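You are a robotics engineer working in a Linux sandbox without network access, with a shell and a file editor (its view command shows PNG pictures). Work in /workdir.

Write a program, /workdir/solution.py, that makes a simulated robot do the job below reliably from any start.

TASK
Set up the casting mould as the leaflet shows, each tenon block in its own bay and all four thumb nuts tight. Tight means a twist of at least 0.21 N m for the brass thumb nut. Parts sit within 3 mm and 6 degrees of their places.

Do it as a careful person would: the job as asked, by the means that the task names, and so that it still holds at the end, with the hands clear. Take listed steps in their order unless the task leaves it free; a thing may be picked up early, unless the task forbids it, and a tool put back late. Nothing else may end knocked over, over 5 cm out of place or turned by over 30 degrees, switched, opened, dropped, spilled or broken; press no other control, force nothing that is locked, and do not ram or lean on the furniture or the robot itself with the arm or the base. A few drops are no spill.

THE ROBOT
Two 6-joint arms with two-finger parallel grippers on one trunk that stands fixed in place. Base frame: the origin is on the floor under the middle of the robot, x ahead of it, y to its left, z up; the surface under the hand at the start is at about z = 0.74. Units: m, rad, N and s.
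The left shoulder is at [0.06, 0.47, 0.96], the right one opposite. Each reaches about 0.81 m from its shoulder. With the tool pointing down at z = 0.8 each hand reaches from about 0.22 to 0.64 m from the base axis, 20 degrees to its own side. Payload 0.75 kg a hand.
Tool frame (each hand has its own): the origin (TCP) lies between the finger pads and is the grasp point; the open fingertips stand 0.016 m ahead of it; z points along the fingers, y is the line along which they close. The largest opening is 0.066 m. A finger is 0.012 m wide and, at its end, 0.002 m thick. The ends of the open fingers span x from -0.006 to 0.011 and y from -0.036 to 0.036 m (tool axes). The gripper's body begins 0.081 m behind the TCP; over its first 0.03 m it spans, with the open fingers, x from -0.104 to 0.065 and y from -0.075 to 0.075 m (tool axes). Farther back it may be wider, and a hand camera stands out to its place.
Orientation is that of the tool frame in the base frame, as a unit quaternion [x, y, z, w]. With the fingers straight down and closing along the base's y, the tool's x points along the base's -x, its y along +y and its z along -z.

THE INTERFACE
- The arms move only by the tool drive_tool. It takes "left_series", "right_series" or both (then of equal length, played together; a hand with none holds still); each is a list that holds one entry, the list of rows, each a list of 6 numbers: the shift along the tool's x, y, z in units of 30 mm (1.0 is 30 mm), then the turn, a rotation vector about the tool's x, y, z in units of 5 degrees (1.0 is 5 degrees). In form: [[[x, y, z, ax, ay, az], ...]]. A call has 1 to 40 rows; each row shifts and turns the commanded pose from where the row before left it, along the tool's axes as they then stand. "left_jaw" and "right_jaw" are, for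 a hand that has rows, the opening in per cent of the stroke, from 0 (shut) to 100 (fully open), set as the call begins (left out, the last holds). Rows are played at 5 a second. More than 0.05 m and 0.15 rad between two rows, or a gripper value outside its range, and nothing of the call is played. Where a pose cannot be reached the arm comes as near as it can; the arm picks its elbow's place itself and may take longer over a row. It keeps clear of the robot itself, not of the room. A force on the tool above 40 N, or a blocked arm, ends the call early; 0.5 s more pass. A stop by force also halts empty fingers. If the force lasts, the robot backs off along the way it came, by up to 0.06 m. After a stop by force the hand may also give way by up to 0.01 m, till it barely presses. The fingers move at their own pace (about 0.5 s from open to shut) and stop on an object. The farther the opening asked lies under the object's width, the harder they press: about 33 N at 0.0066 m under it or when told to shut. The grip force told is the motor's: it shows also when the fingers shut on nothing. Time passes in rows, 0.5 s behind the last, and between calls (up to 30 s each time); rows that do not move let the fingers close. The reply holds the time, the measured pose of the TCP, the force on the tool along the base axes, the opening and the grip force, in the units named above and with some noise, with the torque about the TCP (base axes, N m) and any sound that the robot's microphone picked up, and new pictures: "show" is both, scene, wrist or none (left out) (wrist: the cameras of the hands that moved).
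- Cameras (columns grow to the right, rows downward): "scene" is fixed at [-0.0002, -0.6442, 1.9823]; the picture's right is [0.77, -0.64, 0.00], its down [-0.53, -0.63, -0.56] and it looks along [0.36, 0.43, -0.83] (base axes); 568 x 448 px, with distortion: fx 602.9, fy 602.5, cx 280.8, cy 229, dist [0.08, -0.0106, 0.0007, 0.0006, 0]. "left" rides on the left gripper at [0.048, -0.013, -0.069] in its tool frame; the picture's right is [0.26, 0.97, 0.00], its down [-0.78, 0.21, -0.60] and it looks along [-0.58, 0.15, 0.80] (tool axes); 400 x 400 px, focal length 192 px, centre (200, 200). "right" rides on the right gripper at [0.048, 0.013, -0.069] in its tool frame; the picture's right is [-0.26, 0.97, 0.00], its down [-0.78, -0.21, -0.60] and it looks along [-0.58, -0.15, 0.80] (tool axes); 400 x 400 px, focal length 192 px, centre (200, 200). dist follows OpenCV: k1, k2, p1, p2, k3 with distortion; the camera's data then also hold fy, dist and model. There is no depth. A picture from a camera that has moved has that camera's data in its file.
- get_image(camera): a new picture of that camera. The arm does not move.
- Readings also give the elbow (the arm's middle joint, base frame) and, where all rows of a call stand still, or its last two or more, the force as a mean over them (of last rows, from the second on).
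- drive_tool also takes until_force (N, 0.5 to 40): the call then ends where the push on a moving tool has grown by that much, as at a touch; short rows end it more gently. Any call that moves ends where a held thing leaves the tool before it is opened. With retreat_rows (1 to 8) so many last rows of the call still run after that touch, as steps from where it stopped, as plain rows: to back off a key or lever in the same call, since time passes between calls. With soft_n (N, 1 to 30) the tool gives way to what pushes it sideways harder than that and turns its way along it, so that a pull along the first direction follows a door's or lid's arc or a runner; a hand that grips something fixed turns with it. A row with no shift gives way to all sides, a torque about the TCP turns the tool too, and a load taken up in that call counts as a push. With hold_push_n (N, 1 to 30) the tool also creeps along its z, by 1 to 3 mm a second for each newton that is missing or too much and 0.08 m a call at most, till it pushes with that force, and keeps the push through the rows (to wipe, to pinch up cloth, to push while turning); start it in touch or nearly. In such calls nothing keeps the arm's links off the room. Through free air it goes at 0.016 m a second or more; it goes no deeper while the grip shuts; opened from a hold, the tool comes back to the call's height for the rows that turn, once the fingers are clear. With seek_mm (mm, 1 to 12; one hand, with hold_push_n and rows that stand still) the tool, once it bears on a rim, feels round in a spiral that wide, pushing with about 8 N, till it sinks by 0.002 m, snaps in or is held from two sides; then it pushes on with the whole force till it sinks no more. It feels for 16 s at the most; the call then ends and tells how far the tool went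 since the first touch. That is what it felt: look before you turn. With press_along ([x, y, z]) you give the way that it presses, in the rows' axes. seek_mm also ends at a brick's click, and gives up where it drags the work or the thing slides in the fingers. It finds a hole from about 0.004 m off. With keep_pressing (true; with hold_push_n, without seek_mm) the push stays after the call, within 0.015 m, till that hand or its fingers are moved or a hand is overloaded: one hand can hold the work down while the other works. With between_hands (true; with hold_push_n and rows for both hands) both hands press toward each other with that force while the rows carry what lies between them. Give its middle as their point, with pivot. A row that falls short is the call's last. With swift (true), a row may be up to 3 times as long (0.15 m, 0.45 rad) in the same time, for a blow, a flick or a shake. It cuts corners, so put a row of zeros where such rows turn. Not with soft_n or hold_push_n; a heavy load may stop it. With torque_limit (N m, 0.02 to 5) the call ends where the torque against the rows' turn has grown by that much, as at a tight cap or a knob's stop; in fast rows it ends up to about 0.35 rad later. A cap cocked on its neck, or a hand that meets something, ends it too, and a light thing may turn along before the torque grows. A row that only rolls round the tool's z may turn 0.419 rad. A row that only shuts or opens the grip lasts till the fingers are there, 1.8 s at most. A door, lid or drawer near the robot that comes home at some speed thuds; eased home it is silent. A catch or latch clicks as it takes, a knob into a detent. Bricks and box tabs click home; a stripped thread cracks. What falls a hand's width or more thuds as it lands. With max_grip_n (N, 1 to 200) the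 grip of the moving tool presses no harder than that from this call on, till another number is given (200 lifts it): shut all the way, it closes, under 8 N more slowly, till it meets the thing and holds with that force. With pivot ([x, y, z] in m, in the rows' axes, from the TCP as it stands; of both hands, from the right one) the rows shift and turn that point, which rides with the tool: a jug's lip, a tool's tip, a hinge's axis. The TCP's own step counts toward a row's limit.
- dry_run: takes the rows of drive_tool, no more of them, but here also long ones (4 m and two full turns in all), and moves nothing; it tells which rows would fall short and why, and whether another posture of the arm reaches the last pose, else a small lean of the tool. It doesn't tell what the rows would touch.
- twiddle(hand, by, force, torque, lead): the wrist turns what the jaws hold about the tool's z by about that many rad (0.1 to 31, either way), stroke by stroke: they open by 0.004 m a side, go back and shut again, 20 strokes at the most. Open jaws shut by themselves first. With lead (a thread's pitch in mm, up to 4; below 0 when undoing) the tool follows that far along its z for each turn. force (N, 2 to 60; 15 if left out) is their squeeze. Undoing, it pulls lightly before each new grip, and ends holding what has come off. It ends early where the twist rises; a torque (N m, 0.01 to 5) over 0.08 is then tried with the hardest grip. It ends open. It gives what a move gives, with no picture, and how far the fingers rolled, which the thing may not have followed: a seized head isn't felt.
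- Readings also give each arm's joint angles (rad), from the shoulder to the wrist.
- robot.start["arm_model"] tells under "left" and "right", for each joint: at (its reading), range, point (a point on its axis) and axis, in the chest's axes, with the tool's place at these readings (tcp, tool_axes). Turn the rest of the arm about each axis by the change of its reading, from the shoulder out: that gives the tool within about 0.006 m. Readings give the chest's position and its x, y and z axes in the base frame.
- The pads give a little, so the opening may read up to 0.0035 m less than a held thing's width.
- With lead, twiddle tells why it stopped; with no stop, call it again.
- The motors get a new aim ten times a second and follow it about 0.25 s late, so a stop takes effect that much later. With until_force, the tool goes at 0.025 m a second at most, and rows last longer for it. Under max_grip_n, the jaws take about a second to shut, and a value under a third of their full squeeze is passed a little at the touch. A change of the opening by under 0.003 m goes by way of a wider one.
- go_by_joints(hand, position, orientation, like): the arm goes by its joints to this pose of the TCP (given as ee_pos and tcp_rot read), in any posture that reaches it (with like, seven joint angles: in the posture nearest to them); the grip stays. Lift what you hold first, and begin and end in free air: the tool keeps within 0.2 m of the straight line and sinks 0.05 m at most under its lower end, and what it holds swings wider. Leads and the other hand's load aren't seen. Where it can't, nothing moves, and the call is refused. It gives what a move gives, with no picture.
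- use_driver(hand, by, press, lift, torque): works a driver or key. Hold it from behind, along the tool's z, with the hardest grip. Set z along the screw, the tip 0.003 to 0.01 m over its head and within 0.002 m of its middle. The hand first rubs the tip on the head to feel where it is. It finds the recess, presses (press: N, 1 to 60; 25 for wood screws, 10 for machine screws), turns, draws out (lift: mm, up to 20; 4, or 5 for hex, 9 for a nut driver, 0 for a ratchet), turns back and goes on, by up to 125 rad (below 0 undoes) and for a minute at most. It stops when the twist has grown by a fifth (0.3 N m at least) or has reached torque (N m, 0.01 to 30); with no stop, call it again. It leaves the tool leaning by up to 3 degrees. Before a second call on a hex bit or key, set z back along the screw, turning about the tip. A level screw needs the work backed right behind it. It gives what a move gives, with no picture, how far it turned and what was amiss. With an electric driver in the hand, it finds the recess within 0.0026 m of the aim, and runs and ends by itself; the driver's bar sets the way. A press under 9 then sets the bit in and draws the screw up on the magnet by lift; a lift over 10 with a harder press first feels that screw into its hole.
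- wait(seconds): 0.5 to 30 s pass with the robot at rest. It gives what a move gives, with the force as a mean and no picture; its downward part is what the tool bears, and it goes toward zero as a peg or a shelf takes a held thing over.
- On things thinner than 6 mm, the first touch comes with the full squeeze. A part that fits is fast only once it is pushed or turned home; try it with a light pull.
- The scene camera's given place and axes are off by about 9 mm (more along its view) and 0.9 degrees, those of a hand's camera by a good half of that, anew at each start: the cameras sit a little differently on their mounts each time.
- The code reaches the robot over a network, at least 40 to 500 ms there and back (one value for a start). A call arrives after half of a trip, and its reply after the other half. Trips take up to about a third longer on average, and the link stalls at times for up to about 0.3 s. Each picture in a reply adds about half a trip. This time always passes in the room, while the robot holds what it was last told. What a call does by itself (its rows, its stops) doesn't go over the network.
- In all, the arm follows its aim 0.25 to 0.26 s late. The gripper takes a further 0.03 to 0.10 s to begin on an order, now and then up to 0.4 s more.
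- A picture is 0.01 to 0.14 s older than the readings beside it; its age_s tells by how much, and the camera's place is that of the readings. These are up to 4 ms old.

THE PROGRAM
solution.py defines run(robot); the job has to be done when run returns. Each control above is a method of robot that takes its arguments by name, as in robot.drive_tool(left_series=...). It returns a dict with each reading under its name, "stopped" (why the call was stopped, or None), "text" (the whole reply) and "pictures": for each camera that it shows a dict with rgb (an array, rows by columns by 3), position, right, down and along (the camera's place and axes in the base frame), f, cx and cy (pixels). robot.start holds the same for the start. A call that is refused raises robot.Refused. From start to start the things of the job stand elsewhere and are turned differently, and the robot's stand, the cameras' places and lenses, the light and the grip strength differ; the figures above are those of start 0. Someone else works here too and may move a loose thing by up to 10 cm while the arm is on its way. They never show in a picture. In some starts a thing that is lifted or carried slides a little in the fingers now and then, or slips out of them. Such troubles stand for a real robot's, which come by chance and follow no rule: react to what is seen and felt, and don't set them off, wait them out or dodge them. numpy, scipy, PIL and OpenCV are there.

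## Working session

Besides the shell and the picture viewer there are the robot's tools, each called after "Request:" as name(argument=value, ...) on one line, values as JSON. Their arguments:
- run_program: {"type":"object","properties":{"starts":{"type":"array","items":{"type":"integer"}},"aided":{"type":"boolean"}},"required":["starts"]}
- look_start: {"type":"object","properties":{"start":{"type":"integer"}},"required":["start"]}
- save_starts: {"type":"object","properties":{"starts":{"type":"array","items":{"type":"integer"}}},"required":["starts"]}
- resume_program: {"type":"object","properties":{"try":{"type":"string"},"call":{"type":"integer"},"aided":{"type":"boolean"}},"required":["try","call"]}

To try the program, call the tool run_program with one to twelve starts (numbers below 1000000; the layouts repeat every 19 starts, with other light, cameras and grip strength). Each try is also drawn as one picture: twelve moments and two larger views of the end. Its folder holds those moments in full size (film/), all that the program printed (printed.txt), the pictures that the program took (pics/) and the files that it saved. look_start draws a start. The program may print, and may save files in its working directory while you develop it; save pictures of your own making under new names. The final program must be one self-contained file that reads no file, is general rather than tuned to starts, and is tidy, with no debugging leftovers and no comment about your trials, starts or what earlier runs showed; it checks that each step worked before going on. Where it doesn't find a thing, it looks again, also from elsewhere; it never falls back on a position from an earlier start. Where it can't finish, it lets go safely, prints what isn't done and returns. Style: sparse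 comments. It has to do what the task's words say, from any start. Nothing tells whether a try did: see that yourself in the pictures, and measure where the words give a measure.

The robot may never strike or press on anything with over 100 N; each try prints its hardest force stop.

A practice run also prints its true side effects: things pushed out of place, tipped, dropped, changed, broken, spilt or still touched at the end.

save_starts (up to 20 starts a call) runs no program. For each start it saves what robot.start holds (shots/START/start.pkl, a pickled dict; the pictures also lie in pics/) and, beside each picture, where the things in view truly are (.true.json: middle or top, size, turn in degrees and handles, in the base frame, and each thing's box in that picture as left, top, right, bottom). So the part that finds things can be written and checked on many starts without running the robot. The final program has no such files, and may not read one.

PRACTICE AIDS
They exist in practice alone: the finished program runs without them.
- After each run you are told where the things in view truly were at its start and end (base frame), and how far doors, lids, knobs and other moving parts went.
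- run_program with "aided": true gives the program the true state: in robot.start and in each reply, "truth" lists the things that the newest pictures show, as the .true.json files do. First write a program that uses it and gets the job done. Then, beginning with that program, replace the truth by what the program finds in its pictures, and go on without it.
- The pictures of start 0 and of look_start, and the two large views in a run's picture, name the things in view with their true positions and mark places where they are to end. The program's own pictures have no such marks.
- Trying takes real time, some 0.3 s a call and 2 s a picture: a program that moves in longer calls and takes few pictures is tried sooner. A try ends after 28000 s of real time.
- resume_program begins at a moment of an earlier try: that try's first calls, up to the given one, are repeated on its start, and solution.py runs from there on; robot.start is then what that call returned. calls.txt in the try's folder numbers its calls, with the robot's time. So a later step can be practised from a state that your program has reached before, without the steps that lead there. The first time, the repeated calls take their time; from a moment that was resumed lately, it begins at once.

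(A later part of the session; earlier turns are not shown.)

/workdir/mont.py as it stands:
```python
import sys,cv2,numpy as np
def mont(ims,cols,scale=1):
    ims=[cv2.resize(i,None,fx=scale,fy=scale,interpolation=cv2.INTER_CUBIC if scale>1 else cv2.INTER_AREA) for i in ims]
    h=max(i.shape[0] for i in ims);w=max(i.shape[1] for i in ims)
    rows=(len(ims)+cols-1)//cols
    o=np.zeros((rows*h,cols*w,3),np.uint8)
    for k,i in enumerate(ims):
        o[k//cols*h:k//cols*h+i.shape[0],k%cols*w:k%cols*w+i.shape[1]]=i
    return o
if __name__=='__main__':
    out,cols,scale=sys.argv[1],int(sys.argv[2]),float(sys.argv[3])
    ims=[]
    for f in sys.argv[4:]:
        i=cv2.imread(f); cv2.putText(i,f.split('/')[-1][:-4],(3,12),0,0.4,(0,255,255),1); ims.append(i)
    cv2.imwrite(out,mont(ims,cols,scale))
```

Request:
run_program(starts=[3], aided=true)

```text
start 3: the program ran to its end; ended at 19 s after 12 calls; force stops 0; side effects: none; picture: runs/003_start3/film.png
truly, at the start (base frame, m): red tenon block middle [0.497, -0.4, 0.756], turned 165.0 degrees; green tenon block middle [0.31, -0.202, 0.756], turned -18.0 degrees; blue tenon block middle [0.349, -0.338, 0.762], turned 165.0 degrees; yellow end wall middle [0.581, 0.277, 0.775], turned -90.0 degrees; yellow end wall middle [0.628, 0.277, 0.775], turned -90.0 degrees; white bay wall middle [0.397, 0.277, 0.773], turned -90.0 degrees; white bay wall middle [0.442, 0.277, 0.773], turned -90.0 degrees; white bay wall middle [0.487, 0.277, 0.773], turned -90.0 degrees; white bay wall middle [0.532, 0.277, 0.773], turned -90.0 degrees; aluminium clamp bar middle [0.51, -0.127, 0.768], turned -90.0 degrees; aluminium clamp bar middle [0.51, -0.183, 0.768], turned -90.0 degrees; thick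 red washer middle [0.363, -0.153, 0.751], turned 21.0 degrees; thick red washer middle [0.412, -0.356, 0.756], turned -108.0 degrees; thick red washer middle [0.49, -0.325, 0.756], turned -70.0 degrees; thick red washer middle [0.337, -0.277, 0.744], turned -117.0 degrees; brass thumb nut middle [0.338, -0.055, 0.748], turned 172.0 degrees
truly, at the end (base frame, m): red tenon block middle [0.497, -0.4, 0.756], turned 165.0 degrees; green tenon block middle [0.31, -0.202, 0.756], turned -18.0 degrees; blue tenon block middle [0.349, -0.338, 0.762], turned 165.0 degrees; yellow end wall middle [0.581, 0.277, 0.775], turned -90.0 degrees; yellow end wall middle [0.628, 0.277, 0.775], turned -90.0 degrees; white bay wall middle [0.397, 0.277, 0.773], turned -90.0 degrees; white bay wall middle [0.442, 0.277, 0.773], turned -90.0 degrees; white bay wall middle [0.487, 0.277, 0.773], turned -90.0 degrees; white bay wall middle [0.532, 0.277, 0.773], turned -90.0 degrees; aluminium clamp bar middle [0.51, -0.127, 0.768], turned -90.0 degrees; aluminium clamp bar middle [0.51, -0.183, 0.768], turned -90.0 degrees; thick red washer middle [0.363, -0.153, 0.751], turned 21.0 degrees; thick red washer middle [0.412, -0.356, 0.756], turned -108.0 degrees; thick red washer middle [0.49, -0.325, 0.756], turned -70.0 degrees; thick red washer middle [0.337, -0.277, 0.744], turned -117.0 degrees; brass thumb nut middle [0.338, -0.055, 0.748], turned 172.0 degrees
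right cmd [ 0.35 -0.35  1.05] err mm [-1.2 -0.5 -2.2] deg [0.   0.46 0.  ] F [10.2, 3.6, 4.1] None t 2.0
left cmd [0.45 0.05 0.95] err mm [-0.8 -0.6  2.4] deg [-0.11  0.11  0.34] F [-9.9, 10.3, -2.3] None t 3.6
left cmd [0.5  0.05 0.9 ] err mm [-45.    0.1  38.2] deg [0.34 0.57 0.11] F [0.5, -0.4, 0.9] None t 4.4
left cmd [0.6  0.05 0.92] err mm [-1.413e+02  1.000e-01  1.320e+01] deg [ 0.21 15.34  0.14] F [0.5, -1.7, -4.7] None t 5.3
left cmd [0.62 0.13 0.95] err mm [-131.7    2.4    5. ] deg [ 0.3  15.41  0.29] F [18.2, -15.4, 3.1] None t 6.6
left cmd [0.62 0.03 0.95] err mm [-132.7   41.4   16.5] deg [-0.28 14.5  -0.4 ] F [-3.8, 4.1, -0.2] None t 7.9
left cmd [ 0.62 -0.03  0.95] err mm [-132.6  101.4   17.1] deg [-0.3  14.5  -0.29] F [-4.5, 4.2, 0.7] None t 8.7
left cmd [0.61 0.13 0.88] err mm [-149.8  100.1    9.7] deg [ 0.21 15.41  0.15] F [13.5, -8.6, -2.1] None t 10.8
left cmd [0.61 0.05 0.88] err mm [-149.9  101.3   20. ] deg [-0.43 14.38 -0.19] F [-10.6, 7.7, -0.9] None t 12.1
left cmd [0.45 0.28 0.92] err mm [-132.4  100.1   54.1] deg [-0.92 14.14  0.  ] F [10.2, -4.1, -0.8] None t 14.8
left cmd [0.55 0.28 0.88] err mm [-152.4  100.3   32.1] deg [-0.92 14.7   0.11] F [-9.9, 1.7, 0.9] None t 16.3
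time: 16.3
left_ee_pos: [0.3976, 0.3803, 0.9121]
left_tcp_rot: [-0.001, 0.992, -0.008, -0.128]
left_wrist_force: [-9.9, 1.7, 0.9]
left_torque: [-0.02, 0.42, 0.08]
left_grip_width: 0.0658
left_grip_force: 0.0
left_joint angles: [0.218, 0.237, 0.0, 1.789, 0.073, 1.363, 0.195]
left_elbow: [0.1849, 0.4443, 1.2363]
right_ee_pos: [0.3481, -0.3509, 1.0475]
right_tcp_rot: [0.0, 1.0, 0.002, -0.004]
right_wrist_force: [5.2, 3.2, 1.4]
right_torque: [-0.1, 0.13, -0.04]
right_grip_width: 0.0662
right_grip_force: 0.0
right_joint angles: [0.387, -0.152, 0.0, 1.782, 0.005, 1.517, 0.387]
right_elbow: [0.0732, -0.4656, 1.2648]
left joints allow a turn about the tool's z of: [3.142, -2.793]
chest position: [0.0001, -0.0002, 0.96]
chest axes: [[1.0, 0.0, 0.0], [0.0, 1.0, 0.0], [0.0, 0.0, 1.0]]
left cmd [0.3  0.4  1.05] err mm [-100.4  101.6   83.6] deg [-1.49 14.59  0.  ] F [1.4, -1.1, -5.0] None t 19.2
```

```bash
cd /workdir; ls runs/003_start3 runs/003_start3/pics; cat runs/003_start3/calls.txt | cut -c1-300; python3 mont.py tmp/a.png 4 1.1 $(ls runs/003_start3/pics/*left.png)
```

```text
runs/003_start3:
calls.txt
film
film.png
log.pkl
pics
printed.txt
solution.py

runs/003_start3/pics:
000_left.json
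000_left.png
000_right.json
000_right.png
000_scene.json
000_scene.png
002_left.json
002_left.png
003_left.json
003_left.png
004_left.json
004_left.png
006_left.json
006_left.png
007_left.json
007_left.png
008_left.json
008_left.png
009_left.json
009_left.png
011_left.json
011_left.png
012_left.json
012_left.png
013_left.json
013_left.png
015_left.json
015_left.png
015_scene.json
015_scene.png
1 2.0 s drive_tool
2 3.6 s drive_tool
3 4.4 s drive_tool
4 5.3 s drive_tool
5 6.6 s drive_tool
6 7.9 s drive_tool
7 8.7 s drive_tool
8 10.8 s drive_tool
9 12.1 s drive_tool
10 14.8 s drive_tool
11 16.3 s drive_tool
12 19.2 s drive_tool
```

View /workdir/tmp/a.png

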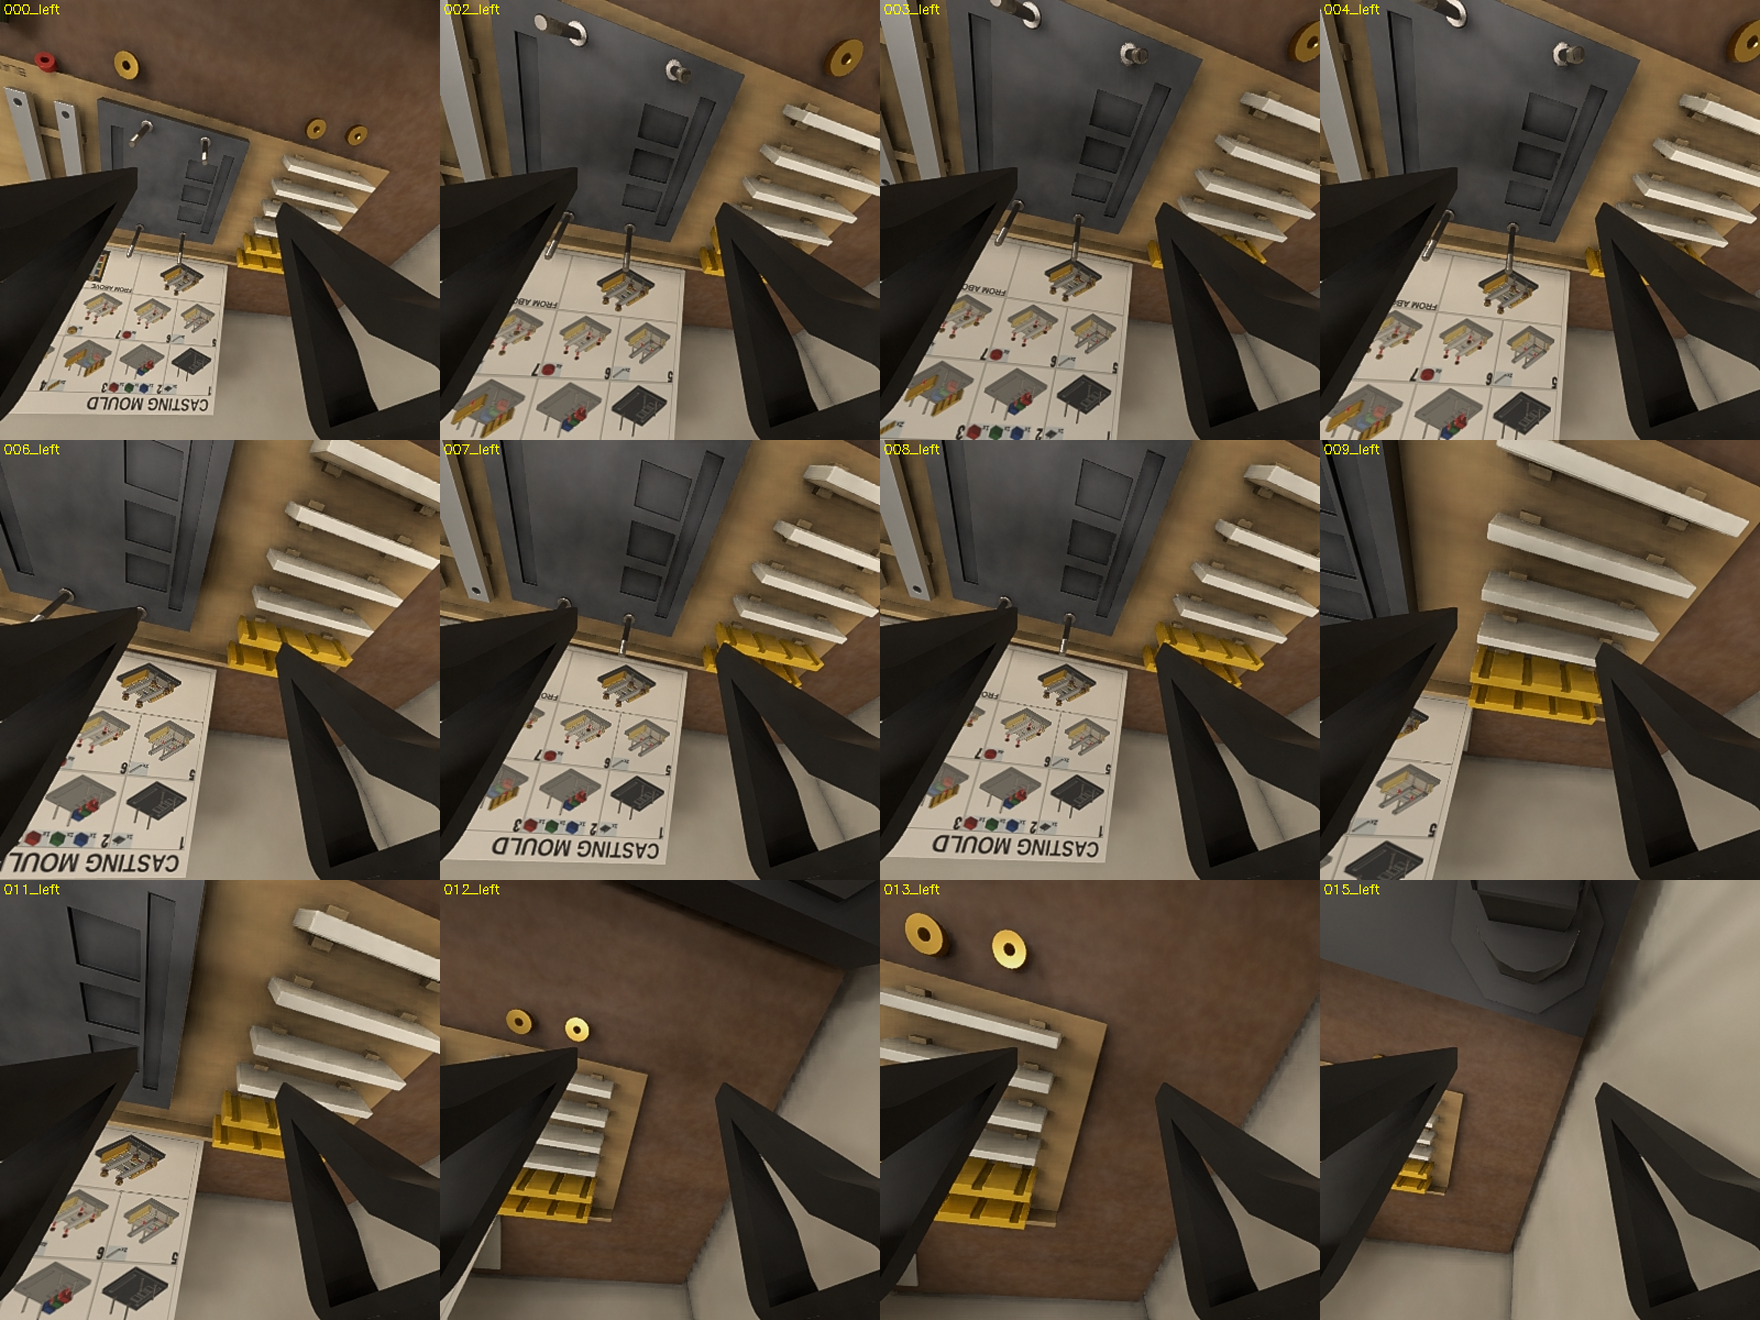

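View /workdir/runs/003_start3/film.png

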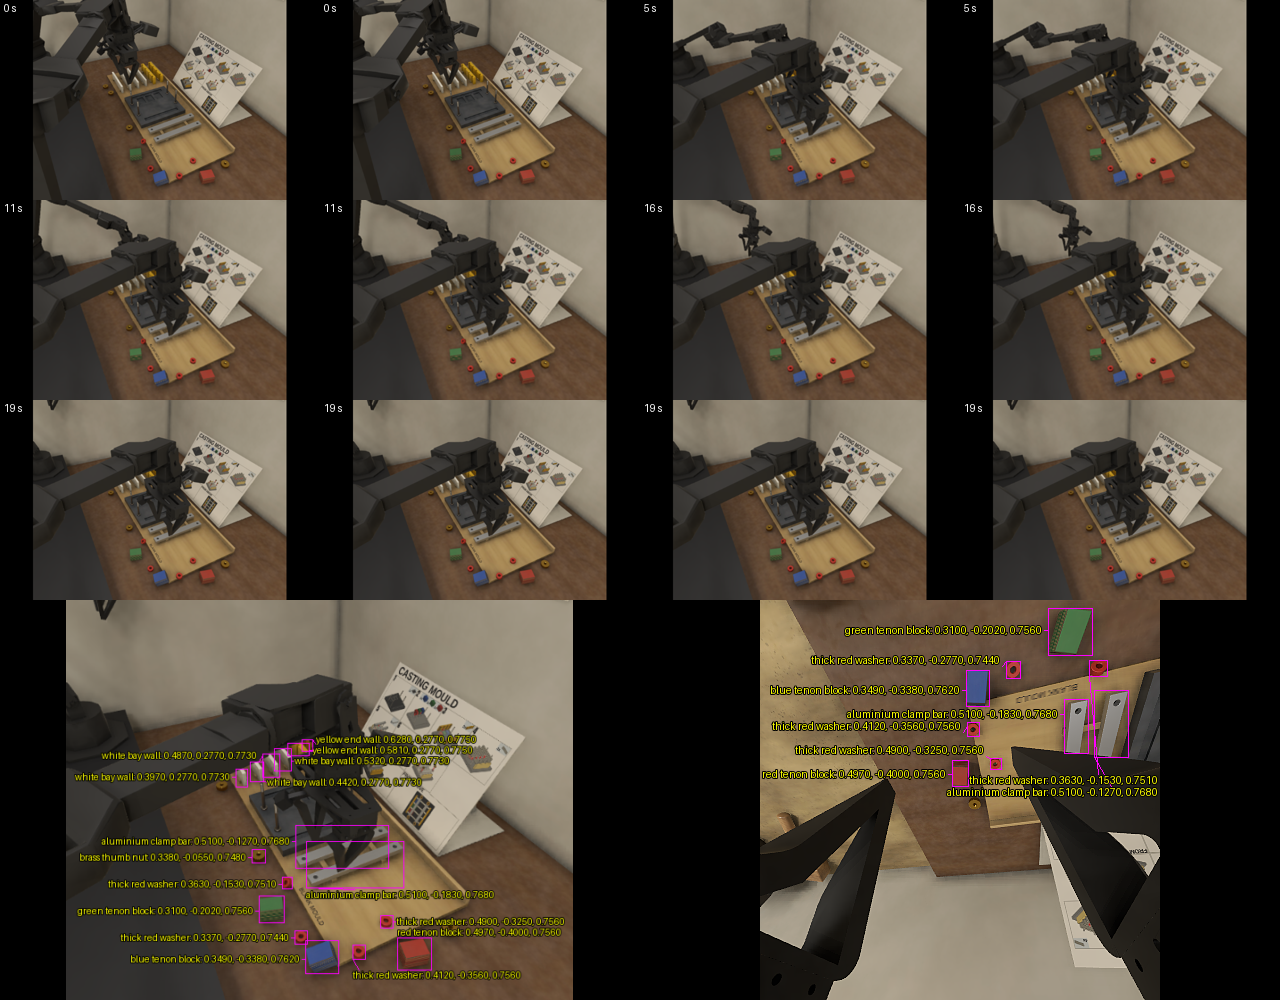

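```bash
cd /workdir; cat > lib0.py <<'E'
import numpy as np, cv2, pickle
from scipy.spatial.transform import Rotation as Rot
np.set_printoptions(suppress=True,linewidth=200)
DOWN=np.diag([-1.,1,-1])
def Rz(a): return Rot.from_euler('z',a,degrees=True).as_matrix()
def Ry(a): return Rot.from_euler('y',a,degrees=True).as_matrix()
def Rx(a): return Rot.from_euler('x',a,degrees=True).as_matrix()
def ori(head,tilt,roll=0): return Rz(head)@Ry(-tilt)@DOWN@Rz(roll)
SH={'left':np.array([.06,.47,.96]),'right':np.array([.06,-.47,.96])}
def reach(n,p,R): return np.linalg.norm(np.array(p)-0.2*R[:,2]-SH[n])
def ray(c,uv):
    uv=np.array(uv,float).reshape(-1,1,2)
    K=np.array([[c['f'],0,c['cx']],[0,c.get('fy',c['f']),c['cy']],[0,0,1]])
    n=cv2.undistortPoints(uv,K,np.array(c.get('dist',np.zeros(5)),float)).reshape(-1,2)
    return n[:,:1]*np.array(c['right'])+n[:,1:]*np.array(c['down'])+np.array(c['along'])
def onz(c,uv,z):
    d=ray(c,uv);o=np.array(c['position']);return o+d*((z-o[2])/d[:,2:])
class Arm:
    def __init__(s,robot,name):
        s.r=robot;s.n=name;s.upd(robot.start);s.cp=s.p.copy();s.cR=s.R.copy()
    def upd(s,o):
        s.o=o;s.p=np.array(o[s.n+'_ee_pos']);s.R=Rot.from_quat(o[s.n+'_tcp_rot']).as_matrix()
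    def rows(s,p,R,step=0.03,astep=0.12):
        p=np.array(p,float)
        rv=Rot.from_matrix(s.cR.T@R).as_rotvec();d=p-s.cp
        n=int(max(1,np.ceil(np.linalg.norm(d)/step),np.ceil(np.linalg.norm(rv)/astep)))
        out=[];Rc=s.cR
        for i in range(n):
            out.append(list(map(float,np.r_[Rc.T@d/n/0.03,np.degrees(rv/n)/5])))
            Rc=Rc@Rot.from_rotvec(rv/n).as_matrix()
        return out
    def move(s,p,R,jaw=None,step=0.03,**kw):
        rows=s.rows(p,R,step)
        if jaw is not None: kw[s.n+'_jaw']=jaw
        o=s.r.drive_tool(**{s.n+'_series':[rows]},**kw)
        s.cp=np.array(p,float);s.cR=R;s.upd(o)
        print(s.n[0],np.round(s.cp,3),'r%.3f'%reach(s.n,p,R),'e',np.round((s.p-s.cp)*1000,1),np.round(np.degrees(Rot.from_matrix(s.R@R.T).as_rotvec()),1),'F',o[s.n+'_wrist_force'],o['stopped'] or '',o['time'])
        return o
E
cat > mk.sh <<'E'
#!/bin/bash
cat "$@" > /workdir/solution.py
E
chmod +x mk.sh
python3 - <<'E'
from lib0 import *
s=pickle.load(open('shots/3/start.pkl','rb'));c=s['pictures']['scene']
print(onz(c,[(419,283),(313,178)],.74))
for z in (.92,.95,.98,1.0): print(onz(c,[(375,70),(514,148)],z))
print('plate',onz(c,[(205,217),(244,280),(341,240),(298,188)],.77))
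print('tray',onz(c,[(167,166),(308,408),(452,333)],.752))
for y in (.15,.05,-.05):
  for t in (50,70):
    print(y,t,reach('left',(.66,y,.93),ori(-25,t)),reach('right',(.66,y,.93),ori(25,t)))
E
```

```text
[[ 0.71535449 -0.22173221  0.74      ]
 [ 0.70977543  0.20120845  0.74      ]]
[[ 0.9847621   0.35772335  0.92      ]
 [ 1.0003993  -0.1197383   0.92      ]]
[[ 0.93862812  0.29800888  0.95      ]
 [ 0.95338584 -0.15259891  0.95      ]]
[[ 0.89249414  0.2382944   0.98      ]
 [ 0.90637238 -0.18545952  0.98      ]]
[[ 0.86173816  0.19848475  1.        ]
 [ 0.87503007 -0.2073666   1.        ]]
plate [[ 0.39125092  0.13544641  0.77      ]
 [ 0.39273976 -0.08492976  0.77      ]
 [ 0.62474549 -0.06876288  0.77      ]
 [ 0.63282732  0.14173719  0.77      ]]
tray [[ 0.38081809  0.40750354  0.752     ]
 [ 0.38063334 -0.36487783  0.752     ]
 [ 0.67972013 -0.35193003  0.752     ]]
0.15 50 0.5362107595306207 0.7284728231858464
0.15 70 0.49392993352793235 0.6916003382003622
0.05 50 0.590400037091566 0.6554558939845151
0.05 70 0.5496194399366016 0.6166005824498866
-0.05 50 0.6554558939845151 0.590400037091566
-0.05 70 0.6166005824498866 0.5496194399366016
```

```bash
cd /workdir; cat > e1.py <<'E'
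def run(robot):
    L=Arm(robot,'left');R=Arm(robot,'right')
    log=[]
    def go(A,p,o,**k):
        log.append(A.move(p,o,**k))
    go(R,[0.35,-0.35,1.05],DOWN)
    go(L,[0.5,0.15,1.0],ori(-20,50))
    for p,h,t in [([0.66,0.08,0.97],-25,55),([0.76,0.14,0.97],-10,65),([0.75,0.07,0.97],-25,65),([0.71,0.13,0.92],-15,55),([0.70,0.06,0.92],-25,55)]:
        go(L,p,ori(h,t),show='wrist')
    go(L,[0.5,0.35,1.0],ori(-20,30))
    go(R,[0.5,-0.15,1.0],ori(20,50))
    for p,h,t in [([0.66,-0.08,0.97],25,55),([0.76,-0.14,0.97],10,65),([0.75,-0.05,0.97],25,65),([0.71,-0.13,0.92],15,55),([0.70,-0.05,0.92],25,55),([0.68,-0.07,0.87],25,50)]:
        go(R,p,ori(h,t),show='wrist')
    go(R,[0.5,-0.35,1.0],ori(20,30),show='scene')
    pickle.dump(log,open('log.pkl','wb'))
E
./mk.sh lib0.py e1.py
```

```text
(no output)
```

Request:
run_program(starts=[3])

```text
start 3: the program ran to its end; ended at 28 s after 16 calls; force stops 2, the hardest at 40 N; side effects: none; picture: runs/004_start3/film.png
truly, at the start (base frame, m): red tenon block middle [0.497, -0.4, 0.756], turned 165.0 degrees; green tenon block middle [0.31, -0.202, 0.756], turned -18.0 degrees; blue tenon block middle [0.349, -0.338, 0.762], turned 165.0 degrees; yellow end wall middle [0.581, 0.277, 0.775], turned -90.0 degrees; yellow end wall middle [0.628, 0.277, 0.775], turned -90.0 degrees; white bay wall middle [0.397, 0.277, 0.773], turned -90.0 degrees; white bay wall middle [0.442, 0.277, 0.773], turned -90.0 degrees; white bay wall middle [0.487, 0.277, 0.773], turned -90.0 degrees; white bay wall middle [0.532, 0.277, 0.773], turned -90.0 degrees; aluminium clamp bar middle [0.51, -0.127, 0.768], turned -90.0 degrees; aluminium clamp bar middle [0.51, -0.183, 0.768], turned -90.0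 degrees; thick red washer middle [0.363, -0.153, 0.751], turned 21.0 degrees; thick red washer middle [0.412, -0.356, 0.756], turned -108.0 degrees; thick red washer middle [0.49, -0.325, 0.756], turned -70.0 degrees; thick red washer middle [0.337, -0.277, 0.744], turned -117.0 degrees; brass thumb nut middle [0.338, -0.055, 0.748], turned 172.0 degrees
truly, at the end (base frame, m): red tenon block middle [0.497, -0.4, 0.756], turned 165.0 degrees; green tenon block middle [0.31, -0.202, 0.756], turned -18.0 degrees; blue tenon block middle [0.349, -0.338, 0.762], turned 165.0 degrees; yellow end wall middle [0.581, 0.277, 0.775], turned -90.0 degrees; yellow end wall middle [0.628, 0.277, 0.775], turned -90.0 degrees; white bay wall middle [0.397, 0.277, 0.773], turned -90.0 degrees; white bay wall middle [0.442, 0.277, 0.773], turned -90.0 degrees; white bay wall middle [0.487, 0.277, 0.773], turned -90.0 degrees; white bay wall middle [0.532, 0.277, 0.773], turned -90.0 degrees; aluminium clamp bar middle [0.51, -0.127, 0.768], turned -90.0 degrees; aluminium clamp bar middle [0.51, -0.183, 0.768], turned -90.0 degrees; thick red washer middle [0.363, -0.153, 0.751], turned 21.0 degrees; thick red washer middle [0.412, -0.356, 0.756], turned -108.0 degrees; thick red washer middle [0.49, -0.325, 0.756], turned -70.0 degrees; thick red washer middle [0.337, -0.277, 0.744], turned -117.0 degrees; brass thumb nut middle [0.338, -0.055, 0.748], turned 172.0 degrees
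r [ 0.35 -0.35  1.05] r0.427 e [-1.2 -0.5 -2.2] [0.  0.5 0. ] F [10.2, 3.6, 4.1]  2.0
l [0.5  0.15 1.  ] r0.433 e [-0.8  0.1 -7.8] [0.2 1.1 0.4] F [10.4, -10.1, -1.6]  4.2
l [0.66 0.08 0.97] r0.568 e [-2.5  1.2  2.4] [-0.3  0.3 -0.1] F [-16.9, 13.0, -1.1]  6.1
l [0.76 0.14 0.97] r0.608 e [-7.2 -2.9 -2.7] [-0.   1.5 -1.3] F [-12.2, 8.3, 1.2]  7.5
l [0.75 0.07 0.97] r0.624 e [ 0.6 58.   0.4] [ 0.1  1.3 11.7] F [-8.1, 7.1, 2.4]  8.4
l [0.71 0.13 0.92] r0.580 e [-10.4  46.  -16.1] [ 0.2  1.9 11.4] F [19.7, -12.3, -6.1]  9.8
l [0.7  0.06 0.92] r0.603 e [ 0.1 47.4  2.7] [-0.1  0.8 11.5] F [-19.2, 13.6, 0.1]  11.1
l [0.5  0.35 1.  ] r0.415 e [-48.2  -0.4  -1.6] [-0.4  0.8 11.2] F [10.5, -4.1, -0.4]  14.3
r [ 0.5  -0.15  1.  ] r0.433 e [-3.  -3.8 -1.3] [-0.   0.6 -0.5] F [-7.6, -6.5, 0.3]  16.7
r [ 0.66 -0.08  0.97] r0.568 e [-0.5 -0.8 -0.4] [-0.4  0.4  0.1] F [-16.5, -11.8, -2.7]  18.5
r [ 0.76 -0.14  0.97] r0.608 e [-8.3  6.2 -5.9] [-0.6  1.8  1.6] F [-4.1, -4.3, 2.9]  20.0
r [ 0.75 -0.05  0.97] r0.635 e [ -1.4 -73.6   1.9] [  0.    1.2 -11.7] F [-1.5, -1.2, 3.9]  20.9
r [ 0.71 -0.13  0.92] r0.580 e [ 24.6  -6.3 -36.9] [-0.5 -1.8 -3.9] F [-2.3, -0.6, -4.8] stopped in row 3 (right hand): the force on the tool passed its limit at 40 N (the readings are from after the stop); the commanded pose is now the measured one 22.1
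r [ 0.7  -0.05  0.92] r0.608 e [ 33.9 -56.7  14.8] [  1.7  -4.6 -10.5] F [1.3, 1.6, 3.1] stopped in row 3 (right hand): the force on the tool passed its limit at 40 N (the readings are from after the stop); the commanded pose is now the measured one 23.4
r [ 0.68 -0.07  0.87] r0.588 e [ 34.7 -51.6  -6.7] [  1.3  -3.9 -10.4] F [24.2, 16.0, -7.5]  24.7
r [ 0.5  -0.35  1.  ] r0.415 e [-22.2 -14.8 -17.6] [  2.1  -4.9 -10.4] F [10.4, 3.0, -2.6]  27.8
```

```bash
cd /workdir; python3 - <<'E'
from lib0 import *
from mont import mont
log=pickle.load(open('runs/004_start3/log.pkl','rb'))
ims=[]
for k,o in enumerate(log):
    if 'short' in o['text'] or 'reach' in o['text']: print(k,[l for l in o['text'].split('\n') if 'short' in l or 'reach' in l])
    for c,p in o.get('pictures',{}).items():
        if c!='scene': ims.append(cv2.rotate(p['rgb'][:,:,::-1],cv2.ROTATE_180))
cv2.imwrite('tmp/a.png',mont(ims,4,1.1))
E
```

```text
3 ['left hand out of reach, approached as far as the arm can: row 4 (row 4: the arm is stretched; short by 0.008 m and 0.017 rad)']
4 ['left hand out of reach, approached as far as the arm can: row 1 (row 1: joint 2 at its end (1 is at the shoulder); short by 0.012 m and 0.035 rad)']
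10 ['right hand out of reach, approached as far as the arm can: row 4 (row 4: joint 2 at its end (1 is at the shoulder); short by 0.011 m and 0.035 rad)']
11 ['right hand out of reach, approached as far as the arm can: row 1 (row 1: joint 2 at its end (1 is at the shoulder); short by 0.011 m and 0.035 rad)']
13 ['right hand out of reach, approached as far as the arm can: row 2 (row 2: joint 2 at its end (1 is at the shoulder); short by 0.027 m and 0.052 rad)']
```

View /workdir/tmp/a.png

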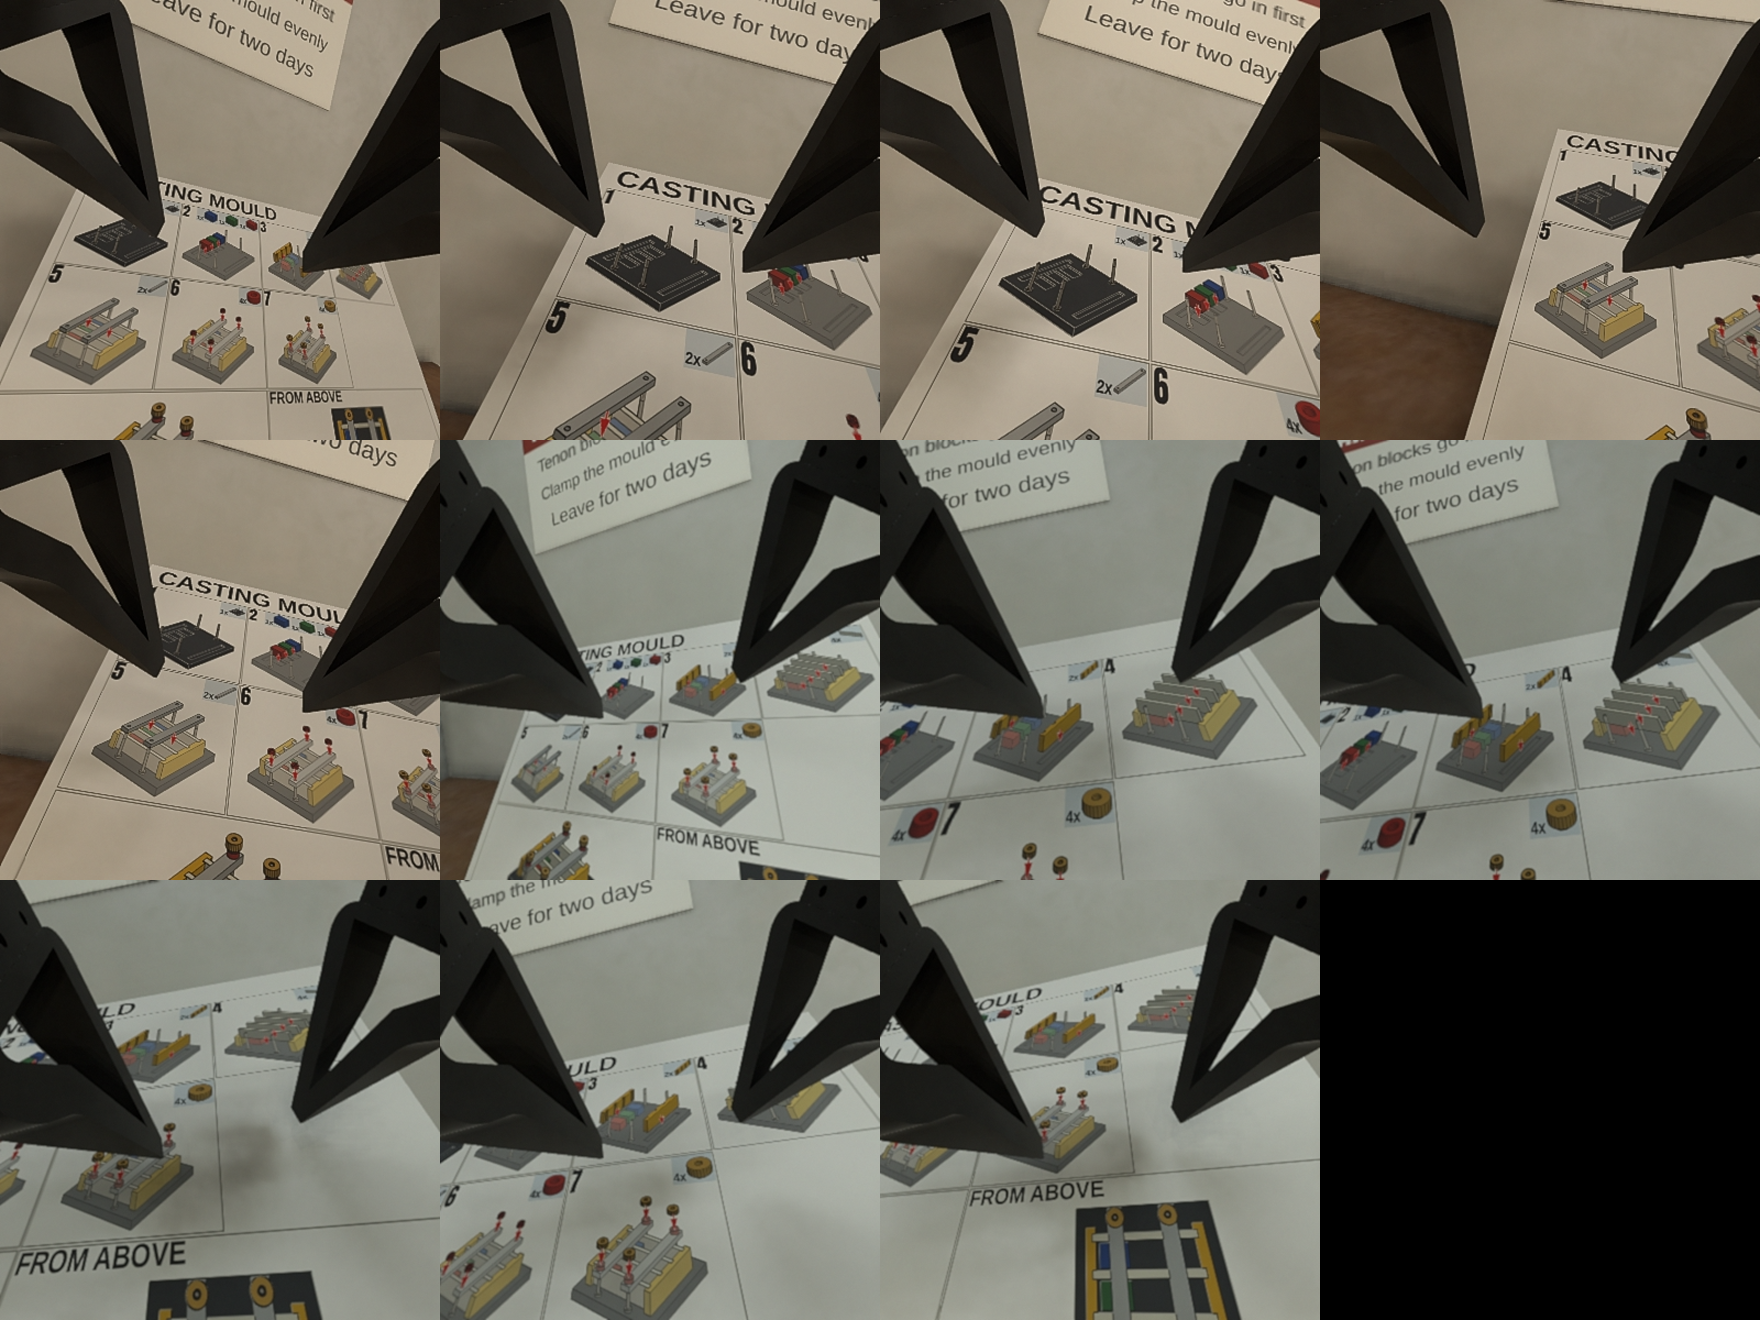

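```bash
cd /workdir; python3 - <<'E'
from lib0 import *
from mont import mont
log=pickle.load(open('runs/004_start3/log.pkl','rb'))
def im(k): 
    p=[p for c,p in log[k]['pictures'].items() if c!='scene'][0]; return cv2.rotate(p['rgb'][:,:,::-1],cv2.ROTATE_180)
ims=[im(4)[170:330,100:260],im(4)[190:350,240:400],im(10)[180:340,60:220],im(10)[170:330,210:370],im(14)[240:400,160:320],im(13)[240:400,100:260]]
cv2.imwrite('tmp/a.png',mont(ims,3,3.5))
E
```

```text
(no output)
```

View /workdir/tmp/a.png

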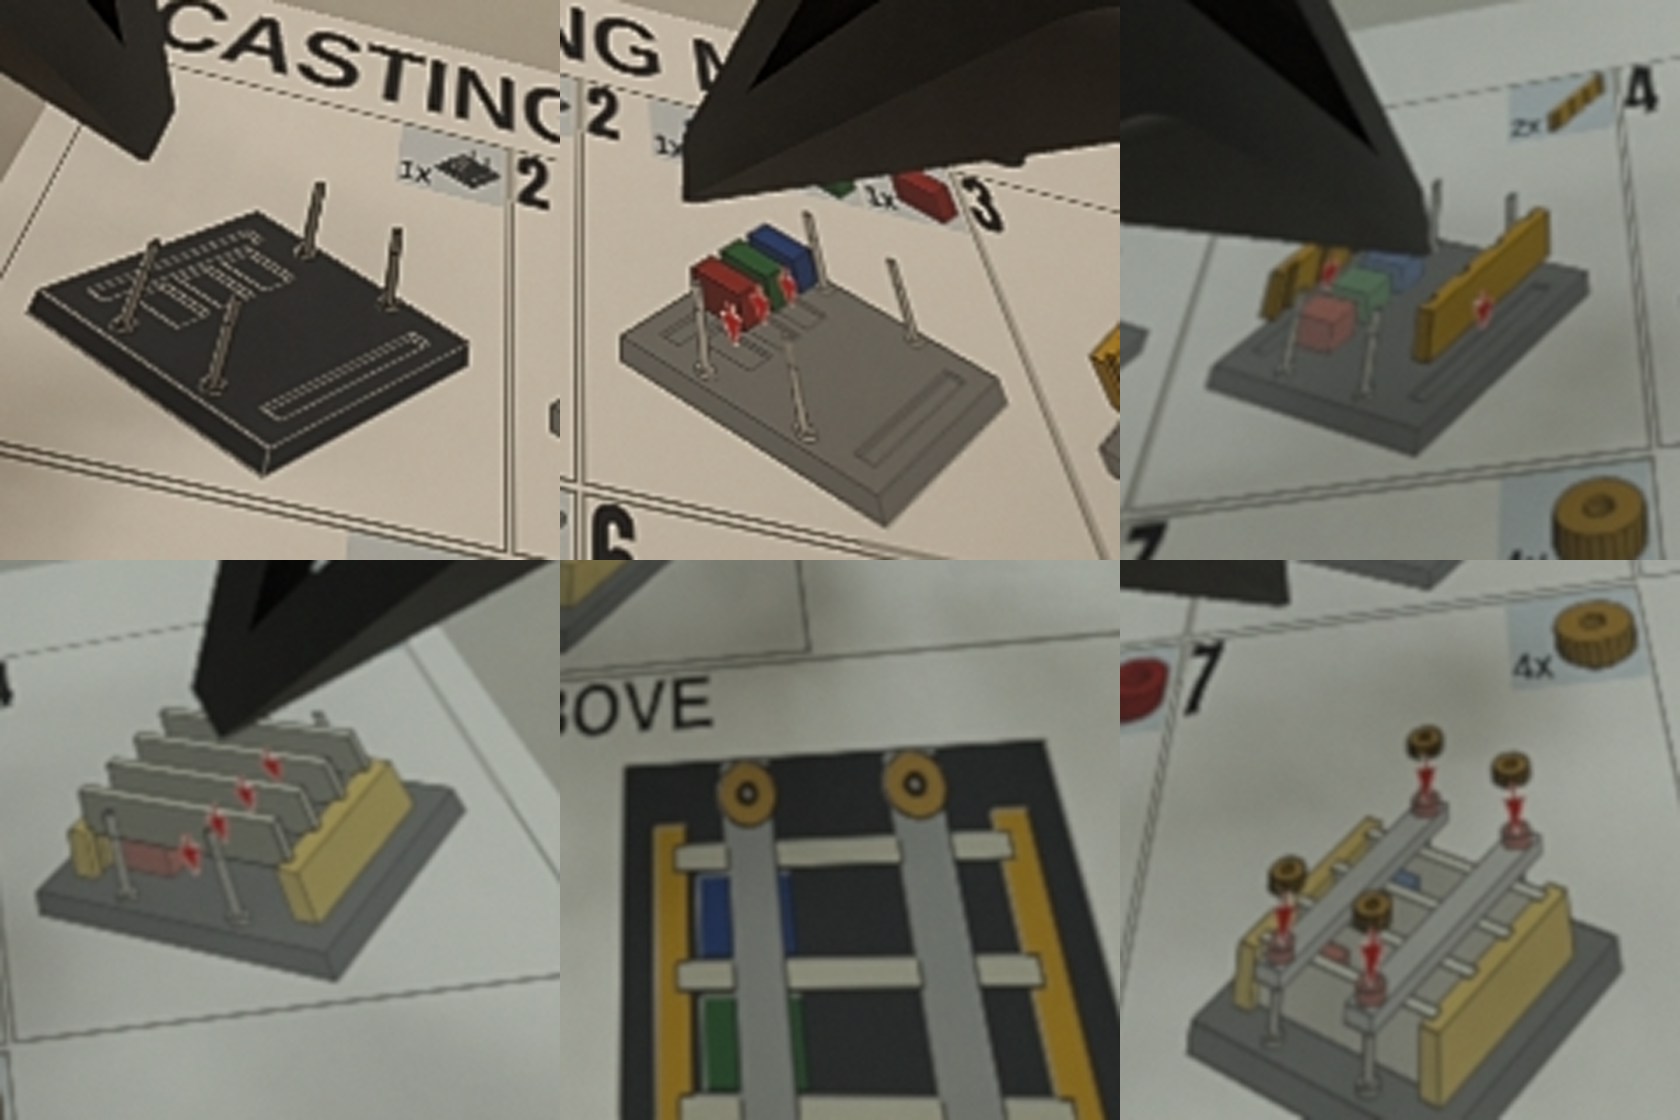

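```bash
cd /workdir
cat >> lib0.py <<'E'

# ---- kinematics
TOOL=np.array([[0,0,1.],[0,1,0],[-1,0,0]]);LT=0.1997
SGN={'left':np.array([-1,1,1,-1,1,-1.]),'right':np.ones(6)}
QLO=np.array([-3.054,-1.815,.035,-3.054,-1.8326,-3.054]);QHI=np.array([3.054,1.2217,3.1067,3.054,2.199,3.054])
def rx(a): c,s=np.cos(a),np.sin(a);return np.array([[1,0,0],[0,c,-s],[0,s,c]])
def ry(a): c,s=np.cos(a),np.sin(a);return np.array([[c,0,s],[0,1,0],[-s,0,c]])
def rz(a): c,s=np.cos(a),np.sin(a);return np.array([[c,-s,0],[s,c,0],[0,0,1]])
def joints(n,o): return np.array(o[n+'_joint angles'])[[0,1,3,4,5,6]]*SGN[n]
def fk(n,q):
    A=rz(q[0]);e=SH[n]+A@ry(q[1])@[.06,0,.3];B=A@ry(q[1]+q[2]-np.pi/2);w=e+.3*B[:,0]
    R=B@rx(q[3])@ry(q[4])@rx(q[5])@TOOL
    return w+LT*R[:,2],R
def ik(n,p,R):
    w=np.array(p)-LT*R[:,2]-SH[n];h=np.arctan2(w[1],w[0]);r=np.hypot(w[0],w[1]);d=np.hypot(r,w[2]);a=np.hypot(.06,.3)
    if d>a+.3-1e-4: return None
    q1=np.arctan2(r,w[2])-np.arccos((a*a+d*d-.09)/(2*a*d))-np.arctan2(.06,.3)
    q2=np.pi-np.arccos((a*a+.09-d*d)/(.6*a))+np.arctan2(.06,.3)
    W=(rz(h)@ry(q1+q2-np.pi/2)).T@R@TOOL.T
    q=np.array([h,q1,q2,np.arctan2(W[1,0],-W[2,0]),np.arccos(np.clip(W[0,0],-1,1)),np.arctan2(W[0,1],W[0,2])])
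    return q if (q>QLO).all() and (q<QHI).all() else None
E
python3 - <<'E'
from lib0 import *
log=pickle.load(open('runs/004_start3/log.pkl','rb'))
for o in log[:12:2]:
  for n in ('left','right'):
    q=joints(n,o);p,R=fk(n,q);R2=Rot.from_quat(o[n+'_tcp_rot']).as_matrix()
    q2=ik(n,o[n+'_ee_pos'],R2)
    print(n,np.round((p-o[n+'_ee_pos'])*1000,2),np.round(np.degrees(Rot.from_matrix(R@R2.T).as_rotvec()),2),None if q2 is None else np.round(q2-q,4))
    if n in o.get('pictures',{}):
        c=o['pictures'][n];print('   cam',np.round(R2.T@(c['position']-o[n+'_ee_pos']),4),np.round(R2.T@np.c_[c['right'],c['down'],c['along']],4).T.ravel())
E
cat > e2.py <<'E'
BODY=np.array([[x,y,z] for x in(-.104,.065) for y in(-.075,.075) for z in(-.081,-.12)]+[[0,.036,.016],[0,-.036,.016],[.05,0,-.06]])
def safe(n,p,R):
    q=ik(n,p,R)
    if q is None or q[1]>1.18 or q[4]<.3 or abs(q[5])>2.6 or abs(q[3])>1.9: return False
    P=BODY@R.T+p
    return P[:,2].min()>.885 and P[:,0].max()<.76
def run(robot):
    rng=np.random.default_rng(int(robot.start['left_ee_pos'][0]*1e4))
    A={'left':Arm(robot,'left'),'right':Arm(robot,'right')};log=[]
    A['right'].move([.25,-.45,1.05],DOWN)
    for n in('left','right'):
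        a=A[n];s=1 if n=='left' else -1;k=0
        while k<22:
            p=np.array([rng.uniform(.36,.66),s*rng.uniform(-.08,.3) if k%3 else s*rng.uniform(-.05,.12),rng.uniform(.89,.97)])
            h=np.degrees(np.arctan2(p[1]-SH[n][1],p[0]-.06));roll=rng.uniform(-140,140)
            R=ori(h+rng.uniform(-40,40),rng.uniform(0,45),roll)
            look=R@[-.58,0,.8]
            if look[2]>-.55: continue
            c=p+look*(.77-p[2])/look[2]
            if not(.40<c[0]<.7 and -.3<c[1]<.35): continue
            rv=Rot.from_matrix(a.cR.T@R).as_rotvec()
            if not all(safe(n,a.cp+(p-a.cp)*t,a.cR@Rot.from_rotvec(rv*t).as_matrix()) for t in np.linspace(.05,1,20)): continue
            rows=a.rows(p,R)+[[0]*6]*2
            o=robot.drive_tool(**{n+'_series':[rows]});a.cp,a.cR=p,R
            o2=robot.drive_tool(**{n+'_series':[[[0]*6]*3]},show='wrist')
            log.append(dict(n=n,cp=p,cR=R,o1=o,o=o2));k+=1
            if o['stopped'] or 'reach' in o['text']: print(o['text'])
        a.move(a.cp*[1,1,0]+[-.05,0,1.0],a.cR);a.move([.25,s*.45,1.05],DOWN)
    log.append(dict(n='scene',o=robot.get_image(camera='scene')))
    pickle.dump(log,open('log.pkl','wb'))
E
./mk.sh lib0.py e2.py
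```

```text
left [ 0.06 -0.48  0.48] [-0.08  0.02 -0.03] [-0.     -0.0018  0.0046  0.0012 -0.0019 -0.0003]
right [ 0.78 -0.16  0.31] [-0.02  0.05 -0.01] [ 0.0014 -0.0028  0.0039  0.     -0.0022  0.0012]
left [0.45 0.02 0.17] [-0.05  0.07  0.04] [-0.0006 -0.0019  0.0046  0.0033 -0.003  -0.0022]
   cam [ 0.0479 -0.0115 -0.0699] [ 0.2562  0.9666 -0.0018 -0.7755  0.2045 -0.5973 -0.577   0.1544  0.802 ]
right [ 0.51  0.28 -0.07] [-0.03  0.1   0.1 ] [-0.0001 -0.0031  0.003  -0.0001 -0.0017  0.0016]
left [-0.23 -0.48  0.5 ] [ 0.02 -0.07 -0.09] [ 0.0006  0.0031 -0.0052 -0.0013  0.0031  0.0006]
   cam [ 0.0479 -0.0112 -0.0698] [ 0.2573  0.9663 -0.0006 -0.774   0.2057 -0.599  -0.5787  0.1545  0.8008]
right [0.55 0.31 0.55] [ 0.01 -0.01  0.1 ] [-0.0002 -0.0018  0.0037 -0.0001 -0.0017  0.0015]
left [-0.25 -0.68 -1.32] [ 0.02  0.09 -0.16] [ 0.0004 -0.0022  0.0007  0.0034  0.0011 -0.0038]
   cam [ 0.048  -0.0111 -0.0694] [ 0.2578  0.9662  0.0001 -0.7743  0.2067 -0.5981 -0.5779  0.1542  0.8014]
right [ 0.25  0.15 -0.04] [-0.03  0.1   0.1 ] [-0.0001 -0.0021  0.002  -0.0001 -0.0017  0.0016]
left [ 0.36 -0.25 -0.6 ] [ 0.09  0.13 -0.05] [ 0.0005 -0.0031  0.0022 -0.0005 -0.0016 -0.0005]
right [ 0.08 -0.14 -0.6 ] [-0.12  0.17  0.07] [ 0.001  -0.0012  0.0015 -0.0081 -0.0015  0.0094]
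left [ 0.37 -0.27  0.13] [-0.03  0.02 -0.06] [-0.0002 -0.0013  0.002   0.0017 -0.0007 -0.0022]
right [-0.05  0.   -1.11] [-0.13  0.11  0.02] [-0.0001 -0.0057  0.0092 -0.0029 -0.0053  0.005 ]
   cam [ 0.0476  0.0125 -0.0699] [-0.2543  0.9671 -0.0012 -0.7751 -0.2045 -0.5979 -0.5784 -0.151   0.8016]
```

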